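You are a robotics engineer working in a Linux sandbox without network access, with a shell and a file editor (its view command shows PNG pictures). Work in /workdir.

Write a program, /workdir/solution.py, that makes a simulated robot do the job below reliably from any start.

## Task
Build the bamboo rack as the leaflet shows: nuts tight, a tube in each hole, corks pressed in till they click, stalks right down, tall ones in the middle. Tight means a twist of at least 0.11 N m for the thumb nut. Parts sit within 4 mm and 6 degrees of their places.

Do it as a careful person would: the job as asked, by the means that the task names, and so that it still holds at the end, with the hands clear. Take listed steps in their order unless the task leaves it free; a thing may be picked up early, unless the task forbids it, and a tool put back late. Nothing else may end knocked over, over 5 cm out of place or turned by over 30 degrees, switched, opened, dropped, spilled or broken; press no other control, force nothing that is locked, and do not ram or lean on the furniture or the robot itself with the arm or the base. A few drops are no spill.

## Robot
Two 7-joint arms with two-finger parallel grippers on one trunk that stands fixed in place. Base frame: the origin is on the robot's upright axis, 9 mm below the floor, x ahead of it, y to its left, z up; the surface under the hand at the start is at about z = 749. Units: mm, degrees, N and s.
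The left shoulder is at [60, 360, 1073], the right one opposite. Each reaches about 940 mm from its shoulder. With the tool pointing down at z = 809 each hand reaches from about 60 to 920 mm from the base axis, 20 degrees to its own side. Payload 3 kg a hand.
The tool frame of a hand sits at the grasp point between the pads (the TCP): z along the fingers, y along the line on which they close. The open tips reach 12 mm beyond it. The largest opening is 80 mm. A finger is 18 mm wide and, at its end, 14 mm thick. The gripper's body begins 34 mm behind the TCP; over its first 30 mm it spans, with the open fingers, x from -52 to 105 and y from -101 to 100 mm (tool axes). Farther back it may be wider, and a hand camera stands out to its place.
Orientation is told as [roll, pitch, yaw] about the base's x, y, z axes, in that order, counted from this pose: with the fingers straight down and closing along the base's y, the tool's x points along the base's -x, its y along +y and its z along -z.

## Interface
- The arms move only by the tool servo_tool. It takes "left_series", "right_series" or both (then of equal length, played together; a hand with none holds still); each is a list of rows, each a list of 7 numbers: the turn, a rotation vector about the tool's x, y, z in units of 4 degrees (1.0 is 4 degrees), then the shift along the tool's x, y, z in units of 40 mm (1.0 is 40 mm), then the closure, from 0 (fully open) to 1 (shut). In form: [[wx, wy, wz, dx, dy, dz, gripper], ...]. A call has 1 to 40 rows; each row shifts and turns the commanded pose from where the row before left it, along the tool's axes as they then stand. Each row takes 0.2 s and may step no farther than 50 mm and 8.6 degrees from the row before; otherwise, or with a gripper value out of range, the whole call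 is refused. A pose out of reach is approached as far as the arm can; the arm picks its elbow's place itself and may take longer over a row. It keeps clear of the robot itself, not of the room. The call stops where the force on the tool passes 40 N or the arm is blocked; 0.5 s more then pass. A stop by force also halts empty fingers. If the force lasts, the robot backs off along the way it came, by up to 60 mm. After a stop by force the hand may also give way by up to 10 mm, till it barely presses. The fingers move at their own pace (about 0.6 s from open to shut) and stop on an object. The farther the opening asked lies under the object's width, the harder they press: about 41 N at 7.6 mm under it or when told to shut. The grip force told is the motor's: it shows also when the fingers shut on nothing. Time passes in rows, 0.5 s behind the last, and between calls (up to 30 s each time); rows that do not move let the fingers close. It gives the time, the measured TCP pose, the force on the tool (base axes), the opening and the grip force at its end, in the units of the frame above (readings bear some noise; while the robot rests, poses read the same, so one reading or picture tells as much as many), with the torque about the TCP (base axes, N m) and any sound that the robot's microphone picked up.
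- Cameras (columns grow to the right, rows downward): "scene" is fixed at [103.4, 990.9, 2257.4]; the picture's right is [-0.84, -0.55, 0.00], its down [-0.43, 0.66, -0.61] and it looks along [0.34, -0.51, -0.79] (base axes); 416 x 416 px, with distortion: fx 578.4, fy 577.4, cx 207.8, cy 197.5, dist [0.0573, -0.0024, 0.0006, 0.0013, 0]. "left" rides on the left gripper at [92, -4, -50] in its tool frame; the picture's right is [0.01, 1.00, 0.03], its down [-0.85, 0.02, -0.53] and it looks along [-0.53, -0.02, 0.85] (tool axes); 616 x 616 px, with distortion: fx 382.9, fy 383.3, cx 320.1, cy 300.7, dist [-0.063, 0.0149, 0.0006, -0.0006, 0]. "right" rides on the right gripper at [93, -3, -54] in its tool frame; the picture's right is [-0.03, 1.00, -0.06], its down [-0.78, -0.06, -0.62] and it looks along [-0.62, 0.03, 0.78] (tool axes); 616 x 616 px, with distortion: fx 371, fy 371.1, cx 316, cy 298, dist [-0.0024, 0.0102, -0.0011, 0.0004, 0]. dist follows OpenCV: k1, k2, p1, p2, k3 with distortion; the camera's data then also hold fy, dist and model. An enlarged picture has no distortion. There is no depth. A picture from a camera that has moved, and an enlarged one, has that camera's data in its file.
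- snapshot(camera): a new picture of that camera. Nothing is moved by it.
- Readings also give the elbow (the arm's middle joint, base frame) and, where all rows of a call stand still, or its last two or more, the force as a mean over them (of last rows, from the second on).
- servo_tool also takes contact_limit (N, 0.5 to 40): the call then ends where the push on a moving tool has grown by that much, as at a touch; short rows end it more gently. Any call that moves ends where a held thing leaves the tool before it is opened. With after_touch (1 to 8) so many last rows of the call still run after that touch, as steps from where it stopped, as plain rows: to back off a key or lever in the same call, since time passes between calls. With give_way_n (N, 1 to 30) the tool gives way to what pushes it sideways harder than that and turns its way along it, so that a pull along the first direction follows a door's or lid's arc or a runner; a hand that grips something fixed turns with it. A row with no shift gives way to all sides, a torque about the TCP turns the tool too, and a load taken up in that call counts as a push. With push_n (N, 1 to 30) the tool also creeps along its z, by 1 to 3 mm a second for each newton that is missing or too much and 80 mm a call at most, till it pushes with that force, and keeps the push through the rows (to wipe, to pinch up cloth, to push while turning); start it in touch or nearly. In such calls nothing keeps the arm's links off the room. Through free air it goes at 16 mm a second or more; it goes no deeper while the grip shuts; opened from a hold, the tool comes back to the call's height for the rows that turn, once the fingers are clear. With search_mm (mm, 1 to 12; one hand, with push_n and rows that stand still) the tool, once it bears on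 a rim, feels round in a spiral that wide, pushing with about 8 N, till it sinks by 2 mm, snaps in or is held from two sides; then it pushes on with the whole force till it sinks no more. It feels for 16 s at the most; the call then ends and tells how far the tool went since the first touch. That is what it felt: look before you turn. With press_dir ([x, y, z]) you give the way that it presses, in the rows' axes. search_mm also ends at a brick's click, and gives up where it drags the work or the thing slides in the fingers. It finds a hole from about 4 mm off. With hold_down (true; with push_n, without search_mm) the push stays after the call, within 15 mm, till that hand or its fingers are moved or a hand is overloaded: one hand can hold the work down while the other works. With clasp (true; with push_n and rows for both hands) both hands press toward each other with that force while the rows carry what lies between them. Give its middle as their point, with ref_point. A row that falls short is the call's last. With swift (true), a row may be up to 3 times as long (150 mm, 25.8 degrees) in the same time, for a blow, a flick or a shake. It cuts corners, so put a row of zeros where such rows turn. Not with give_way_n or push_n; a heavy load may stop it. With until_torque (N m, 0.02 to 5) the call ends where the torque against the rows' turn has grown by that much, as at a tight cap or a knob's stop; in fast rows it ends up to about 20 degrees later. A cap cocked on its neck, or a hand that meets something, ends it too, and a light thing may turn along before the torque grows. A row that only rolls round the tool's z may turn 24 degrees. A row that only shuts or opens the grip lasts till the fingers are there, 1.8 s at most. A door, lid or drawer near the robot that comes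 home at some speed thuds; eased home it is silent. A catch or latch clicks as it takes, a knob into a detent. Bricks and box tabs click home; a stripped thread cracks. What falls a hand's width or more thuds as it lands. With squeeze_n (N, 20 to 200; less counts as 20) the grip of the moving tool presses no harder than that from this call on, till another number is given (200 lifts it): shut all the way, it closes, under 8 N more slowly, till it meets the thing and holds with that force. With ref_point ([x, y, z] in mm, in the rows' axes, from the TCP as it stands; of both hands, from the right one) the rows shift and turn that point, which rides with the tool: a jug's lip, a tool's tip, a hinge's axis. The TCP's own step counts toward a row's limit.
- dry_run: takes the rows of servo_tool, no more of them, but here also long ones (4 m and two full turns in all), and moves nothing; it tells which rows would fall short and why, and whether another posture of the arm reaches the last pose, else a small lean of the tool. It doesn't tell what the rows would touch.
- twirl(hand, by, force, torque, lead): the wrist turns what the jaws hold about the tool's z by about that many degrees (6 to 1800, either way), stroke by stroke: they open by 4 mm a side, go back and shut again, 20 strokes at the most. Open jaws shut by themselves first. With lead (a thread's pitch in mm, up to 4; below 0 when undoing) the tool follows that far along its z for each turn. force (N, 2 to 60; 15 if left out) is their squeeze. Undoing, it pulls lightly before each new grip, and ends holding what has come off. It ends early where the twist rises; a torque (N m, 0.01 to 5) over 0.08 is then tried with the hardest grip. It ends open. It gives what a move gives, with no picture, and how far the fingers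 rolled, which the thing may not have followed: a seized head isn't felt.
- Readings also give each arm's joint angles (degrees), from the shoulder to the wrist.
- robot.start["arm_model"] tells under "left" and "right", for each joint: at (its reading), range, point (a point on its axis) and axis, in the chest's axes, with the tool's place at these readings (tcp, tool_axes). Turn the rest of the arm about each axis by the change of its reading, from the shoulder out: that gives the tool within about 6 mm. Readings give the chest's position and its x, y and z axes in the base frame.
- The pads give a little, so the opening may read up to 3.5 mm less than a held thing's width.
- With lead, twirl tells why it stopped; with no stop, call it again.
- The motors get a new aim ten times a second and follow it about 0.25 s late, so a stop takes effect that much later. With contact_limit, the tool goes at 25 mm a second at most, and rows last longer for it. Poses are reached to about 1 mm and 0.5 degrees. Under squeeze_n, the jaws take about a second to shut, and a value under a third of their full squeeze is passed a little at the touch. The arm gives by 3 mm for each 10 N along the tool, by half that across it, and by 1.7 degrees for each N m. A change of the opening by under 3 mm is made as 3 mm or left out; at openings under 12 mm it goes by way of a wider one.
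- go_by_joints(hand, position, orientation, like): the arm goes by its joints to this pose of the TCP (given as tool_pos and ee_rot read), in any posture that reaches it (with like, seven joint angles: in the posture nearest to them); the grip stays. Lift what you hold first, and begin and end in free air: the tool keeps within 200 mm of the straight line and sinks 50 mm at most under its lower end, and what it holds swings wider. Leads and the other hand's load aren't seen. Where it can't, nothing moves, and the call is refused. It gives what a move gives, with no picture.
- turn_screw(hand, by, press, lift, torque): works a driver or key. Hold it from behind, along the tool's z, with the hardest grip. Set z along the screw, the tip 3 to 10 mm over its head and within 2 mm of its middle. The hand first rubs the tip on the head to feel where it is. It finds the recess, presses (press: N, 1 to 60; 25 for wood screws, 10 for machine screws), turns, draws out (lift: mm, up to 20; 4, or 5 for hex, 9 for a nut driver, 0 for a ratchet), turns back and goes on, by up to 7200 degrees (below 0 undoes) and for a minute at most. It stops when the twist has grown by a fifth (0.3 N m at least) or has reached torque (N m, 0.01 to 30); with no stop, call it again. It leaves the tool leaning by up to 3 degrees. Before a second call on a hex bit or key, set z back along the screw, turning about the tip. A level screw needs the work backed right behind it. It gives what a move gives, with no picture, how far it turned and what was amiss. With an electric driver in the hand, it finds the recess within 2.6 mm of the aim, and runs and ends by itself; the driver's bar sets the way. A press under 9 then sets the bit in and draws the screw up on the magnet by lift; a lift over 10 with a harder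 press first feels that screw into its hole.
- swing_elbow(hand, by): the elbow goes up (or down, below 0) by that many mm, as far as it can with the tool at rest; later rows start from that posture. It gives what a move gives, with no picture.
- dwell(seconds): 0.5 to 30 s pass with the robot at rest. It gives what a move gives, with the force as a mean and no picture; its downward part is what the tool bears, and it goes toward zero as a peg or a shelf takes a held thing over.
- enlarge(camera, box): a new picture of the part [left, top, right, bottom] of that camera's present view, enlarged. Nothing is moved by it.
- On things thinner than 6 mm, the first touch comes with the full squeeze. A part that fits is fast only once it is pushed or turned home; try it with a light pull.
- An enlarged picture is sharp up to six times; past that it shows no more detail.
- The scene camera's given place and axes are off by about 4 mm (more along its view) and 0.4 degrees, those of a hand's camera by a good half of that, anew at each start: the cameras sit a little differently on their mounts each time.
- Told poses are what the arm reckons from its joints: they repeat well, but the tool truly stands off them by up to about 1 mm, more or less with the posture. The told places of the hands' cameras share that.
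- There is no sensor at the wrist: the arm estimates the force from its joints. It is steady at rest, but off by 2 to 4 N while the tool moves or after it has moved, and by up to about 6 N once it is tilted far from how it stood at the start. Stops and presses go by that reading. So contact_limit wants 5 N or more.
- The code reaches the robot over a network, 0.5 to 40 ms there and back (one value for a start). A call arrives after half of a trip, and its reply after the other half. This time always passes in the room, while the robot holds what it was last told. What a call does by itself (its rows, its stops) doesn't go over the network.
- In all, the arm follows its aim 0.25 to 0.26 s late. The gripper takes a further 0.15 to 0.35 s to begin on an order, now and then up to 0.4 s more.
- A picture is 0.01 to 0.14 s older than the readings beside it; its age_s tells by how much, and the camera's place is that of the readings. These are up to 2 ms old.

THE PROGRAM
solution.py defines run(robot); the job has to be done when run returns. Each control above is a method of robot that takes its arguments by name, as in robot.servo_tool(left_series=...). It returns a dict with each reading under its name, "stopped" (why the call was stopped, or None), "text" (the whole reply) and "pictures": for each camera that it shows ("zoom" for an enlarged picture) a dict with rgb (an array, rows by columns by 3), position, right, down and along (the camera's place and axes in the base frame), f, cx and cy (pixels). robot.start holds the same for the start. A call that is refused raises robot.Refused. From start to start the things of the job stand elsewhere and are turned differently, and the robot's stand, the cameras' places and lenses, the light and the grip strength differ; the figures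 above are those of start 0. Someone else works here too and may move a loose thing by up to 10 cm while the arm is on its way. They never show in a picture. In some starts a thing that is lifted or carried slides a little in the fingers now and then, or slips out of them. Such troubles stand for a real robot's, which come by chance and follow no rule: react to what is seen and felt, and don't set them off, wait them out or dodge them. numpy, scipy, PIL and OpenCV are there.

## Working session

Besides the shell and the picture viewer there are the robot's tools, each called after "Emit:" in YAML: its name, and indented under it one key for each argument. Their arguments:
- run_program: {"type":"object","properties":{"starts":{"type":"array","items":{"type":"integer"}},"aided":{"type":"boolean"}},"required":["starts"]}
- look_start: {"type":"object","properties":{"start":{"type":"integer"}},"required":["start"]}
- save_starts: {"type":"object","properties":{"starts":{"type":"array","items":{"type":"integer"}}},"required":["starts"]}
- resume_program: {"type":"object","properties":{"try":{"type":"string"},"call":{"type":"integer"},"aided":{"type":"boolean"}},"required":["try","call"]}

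Start 0 reads:
time_s: 0.0
left_tool_pos: [606.8, 332.9, 1000.4]
left_ee_rot: [0.0, 0.0, 0.0]
left_contact_force: [0.0, 0.0, 0.0]
left_wrist_torque: [0.0, 0.0, 0.0]
left_grip_width: 79.9
left_finger_force: 0.1
left_joint angles: [5.2, 4.6, -2.4, 123.8, 0.3, 51.6, 2.7]
left_elbow: [167.1, 353.9, 1380.9]
right_tool_pos: [606.1, -185.8, 1046.7]
right_ee_rot: [0.0, 0.0, 0.0]
right_contact_force: [0.0, 0.0, 0.0]
right_wrist_torque: [0.0, 0.0, 0.0]
right_grip_width: 79.9
right_finger_force: 0.0
right_joint angles: [12.6, 5.7, 5.2, 115.1, -0.6, 59.3, 18.1]
right_elbow: [169.1, -327.9, 1379.0]
chest position: [0.0, 0.2, 1073.0]
chest axes: [[1.0, 0.0, 0.0], [0.0, 1.0, 0.0], [0.0, 0.0, 1.0]]
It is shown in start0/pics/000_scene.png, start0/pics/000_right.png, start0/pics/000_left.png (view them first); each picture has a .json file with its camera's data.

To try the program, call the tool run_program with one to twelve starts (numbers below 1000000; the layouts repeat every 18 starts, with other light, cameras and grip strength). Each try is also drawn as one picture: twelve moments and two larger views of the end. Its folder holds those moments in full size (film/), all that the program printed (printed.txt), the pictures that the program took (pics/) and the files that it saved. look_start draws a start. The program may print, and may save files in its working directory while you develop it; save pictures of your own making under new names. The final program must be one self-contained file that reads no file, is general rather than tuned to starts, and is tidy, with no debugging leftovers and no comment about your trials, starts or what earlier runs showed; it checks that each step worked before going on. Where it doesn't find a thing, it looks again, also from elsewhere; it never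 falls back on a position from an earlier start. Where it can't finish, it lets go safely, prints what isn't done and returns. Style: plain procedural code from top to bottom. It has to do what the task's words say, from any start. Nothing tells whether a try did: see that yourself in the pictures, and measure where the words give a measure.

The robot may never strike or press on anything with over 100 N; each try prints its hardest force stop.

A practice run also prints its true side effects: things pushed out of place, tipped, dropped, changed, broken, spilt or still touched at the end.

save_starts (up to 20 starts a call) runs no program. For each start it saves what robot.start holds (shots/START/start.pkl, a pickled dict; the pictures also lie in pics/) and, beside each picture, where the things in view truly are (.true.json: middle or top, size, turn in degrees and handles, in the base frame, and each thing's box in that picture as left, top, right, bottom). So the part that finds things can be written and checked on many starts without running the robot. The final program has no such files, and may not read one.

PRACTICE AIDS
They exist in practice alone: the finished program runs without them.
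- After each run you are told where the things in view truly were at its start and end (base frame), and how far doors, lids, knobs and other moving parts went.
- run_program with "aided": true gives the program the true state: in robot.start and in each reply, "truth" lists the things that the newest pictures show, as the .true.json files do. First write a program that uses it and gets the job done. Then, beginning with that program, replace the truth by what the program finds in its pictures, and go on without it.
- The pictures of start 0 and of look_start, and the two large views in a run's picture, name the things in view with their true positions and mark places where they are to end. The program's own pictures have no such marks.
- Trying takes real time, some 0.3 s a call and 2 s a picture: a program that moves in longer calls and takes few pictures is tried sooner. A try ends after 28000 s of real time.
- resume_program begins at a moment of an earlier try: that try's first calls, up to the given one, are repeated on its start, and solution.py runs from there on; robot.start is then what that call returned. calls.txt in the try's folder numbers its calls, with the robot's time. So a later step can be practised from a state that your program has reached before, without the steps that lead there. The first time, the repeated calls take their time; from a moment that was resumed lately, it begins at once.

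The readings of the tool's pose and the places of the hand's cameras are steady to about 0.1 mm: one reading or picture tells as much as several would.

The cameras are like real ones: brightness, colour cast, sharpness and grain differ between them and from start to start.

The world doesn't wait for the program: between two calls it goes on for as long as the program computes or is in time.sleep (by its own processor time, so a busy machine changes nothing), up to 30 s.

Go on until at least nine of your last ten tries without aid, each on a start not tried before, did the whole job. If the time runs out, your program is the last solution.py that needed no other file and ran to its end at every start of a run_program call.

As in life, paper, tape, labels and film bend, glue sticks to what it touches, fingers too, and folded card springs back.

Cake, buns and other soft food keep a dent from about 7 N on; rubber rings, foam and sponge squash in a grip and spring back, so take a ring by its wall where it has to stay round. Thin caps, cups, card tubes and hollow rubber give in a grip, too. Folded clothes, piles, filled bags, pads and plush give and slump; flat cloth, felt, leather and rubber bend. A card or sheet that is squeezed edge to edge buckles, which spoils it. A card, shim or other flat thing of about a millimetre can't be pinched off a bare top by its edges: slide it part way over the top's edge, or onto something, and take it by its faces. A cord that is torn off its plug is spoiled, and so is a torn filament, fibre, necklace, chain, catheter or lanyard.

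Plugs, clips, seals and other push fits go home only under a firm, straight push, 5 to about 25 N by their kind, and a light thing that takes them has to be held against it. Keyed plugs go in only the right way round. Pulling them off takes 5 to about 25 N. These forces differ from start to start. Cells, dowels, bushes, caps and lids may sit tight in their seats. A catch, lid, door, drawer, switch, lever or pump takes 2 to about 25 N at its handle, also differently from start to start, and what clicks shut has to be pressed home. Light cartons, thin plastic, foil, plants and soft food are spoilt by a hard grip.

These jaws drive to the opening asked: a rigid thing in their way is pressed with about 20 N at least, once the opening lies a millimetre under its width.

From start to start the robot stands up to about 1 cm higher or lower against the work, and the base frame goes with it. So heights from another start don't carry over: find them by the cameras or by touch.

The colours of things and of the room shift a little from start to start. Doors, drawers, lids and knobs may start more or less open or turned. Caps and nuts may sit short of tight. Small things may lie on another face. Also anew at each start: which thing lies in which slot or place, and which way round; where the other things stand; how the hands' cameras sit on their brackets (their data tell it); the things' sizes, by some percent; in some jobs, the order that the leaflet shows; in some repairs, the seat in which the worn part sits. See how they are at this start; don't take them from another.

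```bash
cd /workdir; ls -laR . | head -50; for f in start0/pics/*.json; do echo $f; cat $f; echo; done; nproc; free -g
```

```text
.:
total 16
drwxr-xr-x  4 agent agent 4096 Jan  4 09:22 .
drwxr-xr-x 22 root  root  4096 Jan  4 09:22 ..
drwxr-xr-x  2 agent agent 4096 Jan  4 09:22 pics
drwxr-xr-x  3 agent agent 4096 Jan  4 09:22 start0

./pics:
total 8
drwxr-xr-x 2 agent agent 4096 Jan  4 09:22 .
drwxr-xr-x 4 agent agent 4096 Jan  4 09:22 ..

./start0:
total 12
drwxr-xr-x 3 agent agent 4096 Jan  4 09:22 .
drwxr-xr-x 4 agent agent 4096 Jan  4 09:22 ..
drwxr-xr-x 2 agent agent 4096 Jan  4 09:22 pics

./start0/pics:
total 1256
drwxr-xr-x 2 agent agent   4096 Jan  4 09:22 .
drwxr-xr-x 3 agent agent   4096 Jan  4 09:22 ..
-rw-r--r-- 1 agent agent    275 Jan  1  1970 000_left.json
-rw-r--r-- 1 agent agent 493216 Jan  1  1970 000_left.png
-rw-r--r-- 1 agent agent    275 Jan  1  1970 000_right.json
-rw-r--r-- 1 agent agent 456678 Jan  1  1970 000_right.png
-rw-r--r-- 1 agent agent    275 Jan  1  1970 000_scene.json
-rw-r--r-- 1 agent agent 307674 Jan  1  1970 000_scene.png
start0/pics/000_left.json
{"position": [516.3, 329.5, 1049.3], "right": [-0.0103, 0.9995, -0.0326], "down": [0.8486, 0.026, 0.5284], "along": [0.5289, -0.0222, -0.8483], "f": 382.9, "cx": 320.1, "cy": 300.7, "fy": 383.3, "dist": [-0.063, 0.0149, 0.0006, -0.0006, 0], "model": "radial", "age_s": 0.051}
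start0/pics/000_right.json
{"position": [514.6, -187.7, 1100.8], "right": [0.0265, 0.9976, 0.0642], "down": [0.7825, -0.0607, 0.6196], "along": [0.622, 0.0338, -0.7823], "f": 371.0, "cx": 316.0, "cy": 298.0, "fy": 371.1, "dist": [-0.0024, 0.0102, -0.0011, 0.0004, 0], "model": "radial", "age_s": 0.036}
start0/pics/000_scene.json
{"position": [103.4, 990.9, 2257.4], "right": [-0.8361, -0.5486, 0.0], "down": [-0.4333, 0.6604, -0.6132], "along": [0.3364, -0.5127, -0.7899], "f": 578.4, "cx": 207.8, "cy": 197.5, "fy": 577.4, "dist": [0.0573, -0.0024, 0.0006, 0.0013, 0], "model": "radial", "age_s": 0.119}
2
               total        used        free      shared  buff/cache   available
Mem:               3           0           3           0           0           3
Swap:              0           0           0
```

View /workdir/start0/pics/000_scene.png

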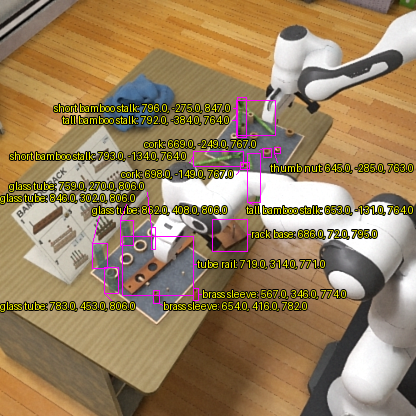

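View /workdir/start0/pics/000_right.png

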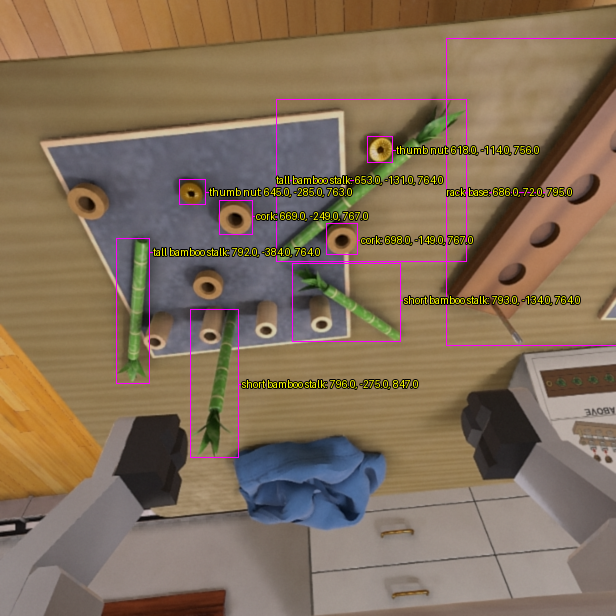

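View /workdir/start0/pics/000_left.png

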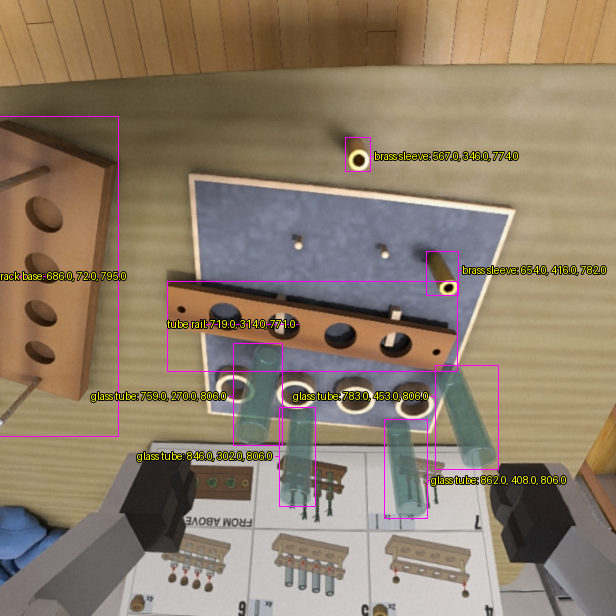

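Emit:
save_starts:
  starts: [0,1,2,3,4,5,6,7,8,9,10,11,12,13,14,15,16,17]

```text
shots/0: start.pkl, pics/000_scene.true.json, pics/000_right.true.json, pics/000_left.true.json
shots/1: start.pkl, pics/000_scene.true.json, pics/000_right.true.json, pics/000_left.true.json
shots/2: start.pkl, pics/000_scene.true.json, pics/000_right.true.json, pics/000_left.true.json
shots/3: start.pkl, pics/000_scene.true.json, pics/000_right.true.json, pics/000_left.true.json
shots/4: start.pkl, pics/000_scene.true.json, pics/000_right.true.json, pics/000_left.true.json
shots/5: start.pkl, pics/000_scene.true.json, pics/000_right.true.json, pics/000_left.true.json
shots/6: start.pkl, pics/000_scene.true.json, pics/000_right.true.json, pics/000_left.true.json
shots/7: start.pkl, pics/000_scene.true.json, pics/000_right.true.json, pics/000_left.true.json
shots/8: start.pkl, pics/000_scene.true.json, pics/000_right.true.json, pics/000_left.true.json
shots/9: start.pkl, pics/000_scene.true.json, pics/000_right.true.json, pics/000_left.true.json
shots/10: start.pkl, pics/000_scene.true.json, pics/000_right.true.json, pics/000_left.true.json
shots/11: start.pkl, pics/000_scene.true.json, pics/000_right.true.json, pics/000_left.true.json
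shots/12: start.pkl, pics/000_scene.true.json, pics/000_right.true.json, pics/000_left.true.json
shots/13: start.pkl, pics/000_scene.true.json, pics/000_right.true.json, pics/000_left.true.json
shots/14: start.pkl, pics/000_scene.true.json, pics/000_right.true.json, pics/000_left.true.json
shots/15: start.pkl, pics/000_scene.true.json, pics/000_right.true.json, pics/000_left.true.json
shots/16: start.pkl, pics/000_scene.true.json, pics/000_right.true.json, pics/000_left.true.json
shots/17: start.pkl, pics/000_scene.true.json, pics/000_right.true.json, pics/000_left.true.json
```

Emit:
look_start:
  start: 1

```text
time_s: 0.0
left_tool_pos: [645.5, 245.8, 1081.9]
left_ee_rot: [0.0, 0.0, 0.1]
left_contact_force: [0.0, 0.0, 0.0]
left_wrist_torque: [0.0, 0.0, 0.0]
left_grip_width: 80.0
left_finger_force: 0.0
left_joint angles: [6.6, 7.9, 4.7, 106.8, -0.7, 65.2, 11.6]
left_elbow: [183.0, 338.9, 1374.9]
right_tool_pos: [485.1, -238.9, 1058.6]
right_ee_rot: [0.0, 0.1, 0.0]
right_contact_force: [0.0, 0.0, 0.0]
right_wrist_torque: [0.0, 0.0, 0.0]
right_grip_width: 80.0
right_finger_force: 0.0
right_joint angles: [7.5, -17.5, 8.0, 139.3, 2.9, 58.1, 13.7]
right_elbow: [42.1, -351.0, 1399.1]
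chest position: [0.2, -0.0, 1073.0]
chest axes: [[1.0, 0.0004, 0.0], [-0.0004, 1.0, 0.0], [0.0, 0.0, 1.0]]
pictures: runs/002_start1/pics/000_scene.png, runs/002_start1/pics/000_right.png, runs/002_start1/pics/000_left.png
```

```bash
cd /workdir; ls shots/0/pics; for f in shots/0/pics/*.true.json; do echo $f; cat $f; echo; done; python3 -c "
import pickle
d=pickle.load(open('shots/0/start.pkl','rb'))
for k,v in d.items():
    if k=='pictures':
        for c,p in v.items():
            print(c,{a:(b if a!='rgb' else b.shape) for a,b in p.items()})
    else: print(k,':',v)
"; python3 -V; pip list 2>/dev/null; which gcc g++ cc clang
```

```text
000_left.json
000_left.png
000_left.true.json
000_right.json
000_right.png
000_right.true.json
000_scene.json
000_scene.png
000_scene.true.json
shots/0/pics/000_left.true.json
{"time_s": 0.0, "things": [{"name": "rack base", "centre": [686.0, 72.0, 795.0], "size": [267.0, 84.0, 92.0], "yaw": -23.0, "tilt": 0, "foot_top_z": [749.0, 841.0], "box": [-6, 116, 118, 436]}, {"name": "brass sleeve", "centre": [567.0, 346.0, 774.0], "size": [14.0, 14.0, 49.0], "yaw": 100.0, "tilt": 0, "foot_top_z": [749.0, 799.0], "box": [345, 137, 370, 171]}, {"name": "brass sleeve", "centre": [654.0, 416.0, 782.0], "size": [14.0, 14.0, 49.0], "yaw": 37.0, "tilt": 0, "foot_top_z": [757.0, 806.0], "box": [426, 251, 458, 295]}, {"name": "tube rail", "centre": [719.0, 314.0, 771.0], "size": [255.0, 43.0, 9.0], "yaw": 80.0, "tilt": 0, "foot_top_z": [767.0, 776.0], "box": [167, 281, 457, 371]}, {"name": "glass tube", "centre": [783.0, 453.0, 806.0], "size": [28.0, 28.0, 99.0], "yaw": 14.0, "tilt": 0, "foot_top_z": [757.0, 856.0], "box": [435, 365, 498, 469]}, {"name": "glass tube", "centre": [862.0, 408.0, 806.0], "size": [28.0, 28.0, 99.0], "yaw": -32.0, "tilt":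 0, "foot_top_z": [757.0, 856.0], "box": [384, 419, 427, 518]}, {"name": "glass tube", "centre": [846.0, 302.0, 806.0], "size": [28.0, 28.0, 99.0], "yaw": 81.0, "tilt": 0, "foot_top_z": [757.0, 856.0], "box": [279, 407, 315, 506]}, {"name": "glass tube", "centre": [759.0, 270.0, 806.0], "size": [28.0, 28.0, 99.0], "yaw": 90.0, "tilt": 0, "foot_top_z": [757.0, 856.0], "box": [233, 343, 282, 445]}, {"name": "short bamboo stalk", "centre": [793.0, -134.0, 764.0], "size": [34.0, 34.0, 180.0], "yaw": -43.0, "tilt": 84, "foot_top_z": [733.0, 796.0]}, {"name": "tall bamboo stalk", "centre": [653.0, -131.0, 764.0], "size": [34.0, 34.0, 213.0], "yaw": 40.0, "tilt": 89, "foot_top_z": [741.0, 786.0]}, {"name": "tall bamboo stalk", "centre": [792.0, -384.0, 764.0], "size": [34.0, 34.0, 213.0], "yaw": 69.0, "tilt": 90, "foot_top_z": [741.0, 787.0]}, {"name": "short bamboo stalk", "centre": [796.0, -275.0, 847.0], "size": [34.0, 34.0, 180.0], "yaw": 99.0, "tilt": 0, "foot_top_z": [757.0, 937.0]}, {"name": "thumb nut", "centre": [618.0, -114.0, 756.0], "size": [21.0, 21.0, 13.0], "yaw": -15.0, "tilt": 0, "foot_top_z": [749.0, 762.0]}, {"name": "thumb nut", "centre": [645.0, -285.0, 763.0], "size": [21.0, 21.0, 13.0], "yaw": -169.0, "tilt": 0, "foot_top_z": [757.0, 770.0]}, {"name": "cork", "centre": [698.0, -149.0, 767.0], "size": [30.0, 30.0, 21.0], "yaw": -20.0, "tilt": 0, "foot_top_z": [757.0, 778.0]}, {"name": "cork", "centre": [669.0, -249.0, 767.0], "size": [30.0, 30.0, 21.0], "yaw": 90.0, "tilt": 0, "foot_top_z": [757.0, 778.0]}]}
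shots/0/pics/000_right.true.json
{"time_s": 0.0, "things": [{"name": "rack base", "centre": [686.0, 72.0, 795.0], "size": [267.0, 84.0, 92.0], "yaw": -23.0, "tilt": 0, "foot_top_z": [749.0, 841.0], "box": [446, 38, 642, 345]}, {"name": "brass sleeve", "centre": [567.0, 346.0, 774.0], "size": [14.0, 14.0, 49.0], "yaw": 100.0, "tilt": 0, "foot_top_z": [749.0, 799.0]}, {"name": "brass sleeve", "centre": [654.0, 416.0, 782.0], "size": [14.0, 14.0, 49.0], "yaw": 37.0, "tilt": 0, "foot_top_z": [757.0, 806.0]}, {"name": "tube rail", "centre": [719.0, 314.0, 771.0], "size": [255.0, 43.0, 9.0], "yaw": 80.0, "tilt": 0, "foot_top_z": [767.0, 776.0]}, {"name": "glass tube", "centre": [783.0, 453.0, 806.0], "size": [28.0, 28.0, 99.0], "yaw": 14.0, "tilt": 0, "foot_top_z": [757.0, 856.0]}, {"name": "glass tube", "centre": [862.0, 408.0, 806.0], "size": [28.0, 28.0, 99.0], "yaw": -32.0, "tilt": 0, "foot_top_z": [757.0, 856.0]}, {"name": "glass tube", "centre": [846.0, 302.0, 806.0], "size": [28.0, 28.0, 99.0], "yaw": 81.0, "tilt": 0, "foot_top_z": [757.0, 856.0]}, {"name": "glass tube", "centre": [759.0, 270.0, 806.0], "size": [28.0, 28.0, 99.0], "yaw": 90.0, "tilt": 0, "foot_top_z": [757.0, 856.0]}, {"name": "short bamboo stalk", "centre": [793.0, -134.0, 764.0], "size": [34.0, 34.0, 180.0], "yaw": -43.0, "tilt": 84, "foot_top_z": [733.0, 796.0], "box": [292, 263, 400, 341]}, {"name": "tall bamboo stalk", "centre": [653.0, -131.0, 764.0], "size": [34.0, 34.0, 213.0], "yaw": 40.0, "tilt": 89, "foot_top_z": [741.0, 786.0], "box": [276, 99, 466, 261]}, {"name": "tall bamboo stalk", "centre": [792.0, -384.0, 764.0], "size": [34.0, 34.0, 213.0], "yaw": 69.0, "tilt": 90, "foot_top_z": [741.0, 787.0], "box": [116, 238, 149, 383]}, {"name": "short bamboo stalk", "centre": [796.0, -275.0, 847.0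], "size": [34.0, 34.0, 180.0], "yaw": 99.0, "tilt": 0, "foot_top_z": [757.0, 937.0], "box": [190, 309, 238, 457]}, {"name": "thumb nut", "centre": [618.0, -114.0, 756.0], "size": [21.0, 21.0, 13.0], "yaw": -15.0, "tilt": 0, "foot_top_z": [749.0, 762.0], "box": [367, 136, 392, 162]}, {"name": "thumb nut", "centre": [645.0, -285.0, 763.0], "size": [21.0, 21.0, 13.0], "yaw": -169.0, "tilt": 0, "foot_top_z": [757.0, 770.0], "box": [179, 179, 205, 204]}, {"name": "cork", "centre": [698.0, -149.0, 767.0], "size": [30.0, 30.0, 21.0], "yaw": -20.0, "tilt": 0, "foot_top_z": [757.0, 778.0], "box": [326, 223, 357, 254]}, {"name": "cork", "centre": [669.0, -249.0, 767.0], "size": [30.0, 30.0, 21.0], "yaw": 90.0, "tilt": 0, "foot_top_z": [757.0, 778.0], "box": [219, 200, 252, 234]}]}
shots/0/pics/000_scene.true.json
{"time_s": 0.0, "things": [{"name": "rack base", "centre": [686.0, 72.0, 795.0], "size": [267.0, 84.0, 92.0], "yaw": -23.0, "tilt": 0, "foot_top_z": [749.0, 841.0], "box": [212, 219, 247, 251]}, {"name": "brass sleeve", "centre": [567.0, 346.0, 774.0], "size": [14.0, 14.0, 49.0], "yaw": 100.0, "tilt": 0, "foot_top_z": [749.0, 799.0], "box": [193, 288, 198, 300]}, {"name": "brass sleeve", "centre": [654.0, 416.0, 782.0], "size": [14.0, 14.0, 49.0], "yaw": 37.0, "tilt": 0, "foot_top_z": [757.0, 806.0], "box": [153, 290, 159, 303]}, {"name": "tube rail", "centre": [719.0, 314.0, 771.0], "size": [255.0, 43.0, 9.0], "yaw": 80.0, "tilt": 0, "foot_top_z": [767.0, 776.0], "box": [122, 236, 193, 295]}, {"name": "glass tube", "centre": [783.0, 453.0, 806.0], "size": [28.0, 28.0, 99.0], "yaw": 14.0, "tilt": 0, "foot_top_z": [757.0, 856.0], "box": [104, 267, 118, 293]}, {"name": "glass tube", "centre": [862.0, 408.0, 806.0], "size": [28.0, 28.0, 99.0], "yaw": -32.0, "tilt": 0, "foot_top_z":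 [757.0, 856.0], "box": [92, 243, 107, 268]}, {"name": "glass tube", "centre": [846.0, 302.0, 806.0], "size": [28.0, 28.0, 99.0], "yaw": 81.0, "tilt": 0, "foot_top_z": [757.0, 856.0], "box": [120, 220, 133, 245]}, {"name": "glass tube", "centre": [759.0, 270.0, 806.0], "size": [28.0, 28.0, 99.0], "yaw": 90.0, "tilt": 0, "foot_top_z": [757.0, 856.0], "box": [151, 227, 155, 249]}, {"name": "short bamboo stalk", "centre": [793.0, -134.0, 764.0], "size": [34.0, 34.0, 180.0], "yaw": -43.0, "tilt": 84, "foot_top_z": [733.0, 796.0], "box": [193, 151, 243, 166]}, {"name": "tall bamboo stalk", "centre": [653.0, -131.0, 764.0], "size": [34.0, 34.0, 213.0], "yaw": 40.0, "tilt": 89, "foot_top_z": [741.0, 786.0], "box": [247, 153, 260, 202]}, {"name": "tall bamboo stalk", "centre": [792.0, -384.0, 764.0], "size": [34.0, 34.0, 213.0], "yaw": 69.0, "tilt": 90, "foot_top_z": [741.0, 787.0], "box": [236, 100, 275, 135]}, {"name": "short bamboo stalk", "centre": [796.0, -275.0, 847.0], "size": [34.0, 34.0, 180.0], "yaw": 99.0, "tilt": 0, "foot_top_z": [757.0, 937.0], "box": [237, 97, 246, 137]}, {"name": "thumb nut", "centre": [618.0, -114.0, 756.0], "size": [21.0, 21.0, 13.0], "yaw": -15.0, "tilt": 0, "foot_top_z": [749.0, 762.0]}, {"name": "thumb nut", "centre": [645.0, -285.0, 763.0], "size": [21.0, 21.0, 13.0], "yaw": -169.0, "tilt": 0, "foot_top_z": [757.0, 770.0], "box": [274, 147, 280, 153]}, {"name": "cork", "centre": [698.0, -149.0, 767.0], "size": [30.0, 30.0, 21.0], "yaw": -20.0, "tilt": 0, "foot_top_z": [757.0, 778.0], "box": [240, 162, 249, 169]}, {"name": "cork", "centre": [669.0, -249.0, 767.0], "size": [30.0, 30.0, 21.0], "yaw": 90.0, "tilt": 0, "foot_top_z": [757.0, 778.0], "box": [263, 148, 271, 157]}]}
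stopped : None
text : time_s: 0.0
left_tool_pos: [606.8, 332.9, 1000.4]
left_ee_rot: [0.0, 0.0, 0.0]
left_contact_force: [0.0, 0.0, 0.0]
left_wrist_torque: [0.0, 0.0, 0.0]
left_grip_width: 79.9
left_finger_force: 0.1
left_joint angles: [5.2, 4.6, -2.4, 123.8, 0.3, 51.6, 2.7]
left_elbow: [167.1, 353.9, 1380.9]
right_tool_pos: [606.1, -185.8, 1046.7]
right_ee_rot: [0.0, 0.0, 0.0]
right_contact_force: [0.0, 0.0, 0.0]
right_wrist_torque: [0.0, 0.0, 0.0]
right_grip_width: 79.9
right_finger_force: 0.0
right_joint angles: [12.6, 5.7, 5.2, 115.1, -0.6, 59.3, 18.1]
right_elbow: [169.1, -327.9, 1379.0]
chest position: [0.0, 0.2, 1073.0]
chest axes: [[1.0, 0.0, 0.0], [0.0, 1.0, 0.0], [0.0, 0.0, 1.0]]
time_s : 0.0
left_tool_pos : [606.8, 332.9, 1000.4]
left_ee_rot : [0.0, 0.0, 0.0]
left_contact_force : [0.0, 0.0, 0.0]
left_wrist_torque : [0.0, 0.0, 0.0]
left_grip_width : 79.9
left_finger_force : 0.1
left_joint angles : [5.2, 4.6, -2.4, 123.8, 0.3, 51.6, 2.7]
left_elbow : [167.1, 353.9, 1380.9]
right_tool_pos : [606.1, -185.8, 1046.7]
right_ee_rot : [0.0, 0.0, 0.0]
right_contact_force : [0.0, 0.0, 0.0]
right_wrist_torque : [0.0, 0.0, 0.0]
right_grip_width : 79.9
right_finger_force : 0.0
right_joint angles : [12.6, 5.7, 5.2, 115.1, -0.6, 59.3, 18.1]
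right_elbow : [169.1, -327.9, 1379.0]
chest position : [0.0, 0.2, 1073.0]
chest axes : [[1.0, 0.0, 0.0], [0.0, 1.0, 0.0], [0.0, 0.0, 1.0]]
scene {'position': array([ 103.4,  990.9, 2257.4]), 'right': array([-0.8361, -0.5486,  0.    ]), 'down': array([-0.4333,  0.6604, -0.6132]), 'along': array([ 0.3364, -0.5127, -0.7899]), 'f': 578.4, 'cx': 207.8, 'cy': 197.5, 'fy': 577.4, 'dist': array([ 0.0573, -0.0024,  0.0006,  0.0013,  0.    ]), 'model': 'radial', 'age_s': 0.119, 'rgb': (416, 416, 3)}
right {'position': array([ 514.6, -187.7, 1100.8]), 'right': array([0.0265, 0.9976, 0.0642]), 'down': array([ 0.7825, -0.0607,  0.6196]), 'along': array([ 0.622 ,  0.0338, -0.7823]), 'f': 371.0, 'cx': 316.0, 'cy': 298.0, 'fy': 371.1, 'dist': array([-0.0024,  0.0102, -0.0011,  0.0004,  0.    ]), 'model': 'radial', 'age_s': 0.036, 'rgb': (616, 616, 3)}
left {'position': array([ 516.3,  329.5, 1049.3]), 'right': array([-0.0103,  0.9995, -0.0326]), 'down': array([0.8486, 0.026 , 0.5284]), 'along': array([ 0.5289, -0.0222, -0.8483]), 'f': 382.9, 'cx': 320.1, 'cy': 300.7, 'fy': 383.3, 'dist': array([-0.063 ,  0.0149,  0.0006, -0.0006,  0.    ]), 'model': 'radial', 'age_s': 0.051, 'rgb': (616, 616, 3)}
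arm_model : {'left': {'at': [5.2, 4.58, -2.39, 123.84, 0.26, 51.62, 2.69], 'range': [[-164.0, 164.0], [-99.0, 99.0], [-164.0, 164.0], [6.0, 174.0], [-164.0, 164.0], [-33.0, 179.0], [-209.0, 119.0]], 'point': [[60.0, 360.0, 0.0], [60.0, 360.0, 0.0], [85.1, 357.7, 315.0], [167.3, 353.7, 308.4], [519.0, 337.0, 134.5], [519.0, 337.0, 134.5], [606.9, 332.9, 27.4]], 'axis': [[0.0, 0.0, -1.0], [0.0906, 0.9959, 0.0], [-0.0795, 0.0072, -0.9968], [0.0491, 0.9988, 0.0033], [-0.7827, 0.0364, 0.6213], [0.0462, 0.9989, -0.0003], [0.0006, 0.0002, 1.0]], 'slides': [False, False, False, False, False, False, False], 'tcp': [606.8, 332.9, -72.6], 'tool_axes': [[-1.0, -0.0008, 0.0006], [-0.0008, 1.0, -0.0002], [-0.0006, -0.0002, -1.0]]}, 'right': {'at': [12.6, 5.66, 5.24, 115.11, -0.65, 59.26, 18.12], 'range': [[-164.0, 164.0], [-99.0, 99.0], [-164.0, 164.0], [6.0, 174.0], [-164.0, 164.0], [-33.0, 179.0], [-209.0, 119.0]], 'point': [[60.0, -360.0, 0.0], [60.0, -360.0, 0.0], [90.4, -353.2, 314.5], [168.6, -328.0, 306.4], [522.6, -213.1, 180.9], [522.6, -213.1, 180.9], [606.2, -185.8, 73.9]], 'axis': [[0.0, 0.0, 1.0], [-0.2181, 0.9759, 0.0], [0.0963, 0.0215, 0.9951], [-0.3058, 0.9521, 0.009], [0.8168, 0.2672, -0.5113], [-0.3113, 0.9503, -0.0007], [0.0, -0.0008, -1.0]], 'slides': [False, False, False, False, False, False, False], 'tcp': [606.2, -185.9, -26.1], 'tool_axes': [[-1.0, -0.0004, 0.0], [-0.0004, 1.0, -0.0008], [0.0, -0.0008, -1.0]]}}
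Python 3.13.15which: no gcc in (/usr/local/sbin:/usr/local/bin:/usr/sbin:/usr/bin:/sbin:/bin)
which: no g++ in (/usr/local/sbin:/usr/local/bin:/usr/sbin:/usr/bin:/sbin:/bin)
which: no cc in (/usr/local/sbin:/usr/local/bin:/usr/sbin:/usr/bin:/sbin:/bin)
which: no clang in (/usr/local/sbin:/usr/local/bin:/usr/sbin:/usr/bin:/sbin:/bin)
```

View /workdir/runs/002_start1/pics/000_scene.png

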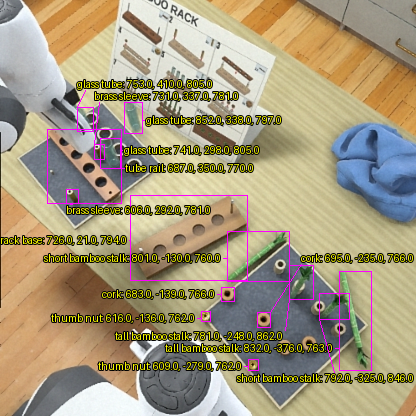

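View /workdir/runs/002_start1/pics/000_right.png

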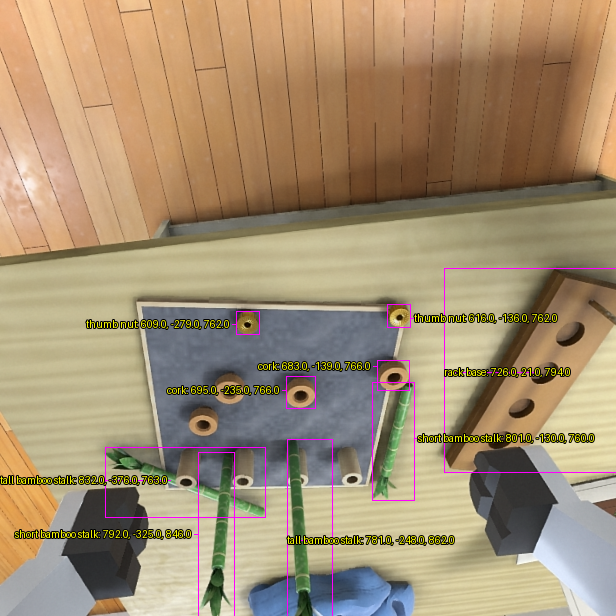

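View /workdir/runs/002_start1/pics/000_left.png

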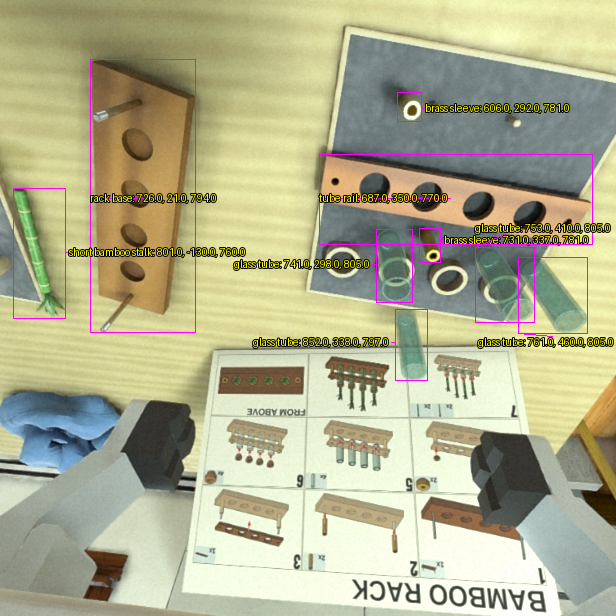

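```bash
cd /workdir; mkdir -p dev view; cat > dev/sheet.py <<'E'
import pickle,cv2,numpy as np
for g in range(6):
    rows=[]
    for s in range(g*3,g*3+3):
        d=pickle.load(open(f'shots/{s}/start.pkl','rb'))
        P=d['pictures']
        ims=[P['left']['rgb'][::-1,::-1],P['right']['rgb'][::-1,::-1],cv2.resize(P['scene']['rgb'],(616,616),interpolation=cv2.INTER_CUBIC)]
        ims=[cv2.resize(np.ascontiguousarray(i),(616,616)) for i in ims]
        r=np.hstack(ims).copy()
        cv2.putText(r,str(s),(10,30),0,1,(255,0,0),2)
        rows.append(r)
        print(s,[ (c,P[c]['rgb'].shape[:2],P[c]['f']) for c in P],P['scene']['position'],d['left_tool_pos'],d['right_tool_pos'])
    cv2.imwrite(f'view/sheet{g}.png',np.vstack(rows)[...,::-1])
E
python3 dev/sheet.py; python3 -c "
import cv2,scipy,numpy,PIL;print(cv2.__version__,scipy.__version__,numpy.__version__,PIL.__version__)
import pkgutil;print([m.name for m in pkgutil.iter_modules() if 'site-packages' in str(m.module_finder)])"; lscpu | head -30
```

```text
0 [('scene', (416, 416), 578.4), ('right', (616, 616), 371.0), ('left', (616, 616), 382.9)] [ 103.4  990.9 2257.4] [606.8, 332.9, 1000.4] [606.1, -185.8, 1046.7]
1 [('scene', (416, 416), 480.4), ('right', (616, 616), 438.2), ('left', (616, 616), 368.1)] [ 481.4 -294.3 1831.3] [645.5, 245.8, 1081.9] [485.1, -238.9, 1058.6]
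2 [('scene', (416, 416), 537.4), ('right', (616, 616), 464.4), ('left', (616, 616), 423.1)] [ 359.1 1150.8 1674.8] [589.3, 131.5, 1051.6] [589.3, -331.7, 1128.7]
3 [('scene', (416, 416), 555.9), ('right', (616, 616), 391.7), ('left', (616, 616), 430.2)] [  101.7 -1059.8  2151.1] [575.5, 225.6, 1036.7] [473.6, -249.4, 1088.8]
4 [('scene', (416, 416), 413.5), ('right', (616, 616), 416.4), ('left', (616, 616), 469.1)] [ 269.6  305.7 1852.4] [554.9, 283.8, 975.6] [634.1, -178.9, 981.6]
5 [('scene', (416, 416), 446.5), ('right', (616, 616), 440.1), ('left', (616, 616), 369.6)] [ 338.5  721.4 1652.9] [481.8, 264.9, 1018.7] [631.3, -111.2, 1049.2]
6 [('scene', (416, 416), 349.8), ('right', (616, 616), 437.9), ('left', (616, 616), 434.9)] [ 442.1   60.6 1864.5] [519.3, 117.6, 988.2] [526.0, -321.8, 1076.3]
7 [('scene', (416, 416), 394.4), ('right', (616, 616), 371.6), ('left', (616, 616), 437.1)] [ 218.1  621.7 1636.6] [591.4, 243.7, 1109.6] [508.0, -176.0, 1136.6]
8 [('scene', (416, 416), 511.1), ('right', (616, 616), 396.1), ('left', (616, 616), 424.7)] [ 407.2 -640.1 1982.3] [550.9, 280.1, 1029.7] [541.2, -131.9, 1032.6]
9 [('scene', (416, 416), 393.0), ('right', (616, 616), 419.7), ('left', (616, 616), 447.0)] [ 421.7   88.7 1983.3] [400.6, 605.6, 1052.9] [491.3, -227.4, 1106.7]
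10 [('scene', (416, 416), 433.5), ('right', (616, 616), 380.1), ('left', (616, 616), 451.1)] [ -43.9 -619.  1456. ] [625.3, 104.3, 1098.8] [537.0, -323.0, 1122.7]
11 [('scene', (416, 416), 359.8), ('right', (616, 616), 425.2), ('left', (616, 616), 413.2)] [ 486.7  217.9 1843.8] [601.5, 279.2, 1002.9] [627.6, -254.1, 1082.5]
12 [('scene', (416, 416), 384.8), ('right', (616, 616), 386.9), ('left', (616, 616), 420.5)] [ 397.8   53.1 1890.3] [532.6, 177.6, 1089.7] [480.6, -259.3, 1106.8]
13 [('scene', (416, 416), 351.8), ('right', (616, 616), 361.5), ('left', (616, 616), 397.1)] [ 404.4  167.6 1843.4] [571.4, 119.1, 1072.1] [508.2, -235.8, 979.0]
14 [('scene', (416, 416), 386.4), ('right', (616, 616), 379.4), ('left', (616, 616), 448.8)] [ 350.   803.8 1400.2] [497.0, 230.1, 1064.0] [583.7, -300.0, 1025.8]
15 [('scene', (416, 416), 332.3), ('right', (616, 616), 415.2), ('left', (616, 616), 449.1)] [ 451.2  170.6 1888.6] [416.8, 419.9, 1047.0] [483.4, -37.8, 1022.1]
16 [('scene', (416, 416), 336.0), ('right', (616, 616), 411.0), ('left', (616, 616), 424.6)] [ 447.5  117.1 1861. ] [502.1, 273.3, 1038.9] [493.1, -177.0, 1073.3]
17 [('scene', (416, 416), 371.2), ('right', (616, 616), 369.7), ('left', (616, 616), 423.1)] [ 442.9  322.1 1804. ] [508.4, 231.3, 1032.6] [593.8, -238.3, 1050.4]
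4.12.0 1.16.1 2.3.5 12.3.0
['OpenGL', 'PIL', 'absl', 'etils', 'fsspec', 'glfw', 'importlib_resources', 'mujoco', 'numpy', 'scipy', 'typing_extensions', 'zipp']bash: lscpu: command not found
```

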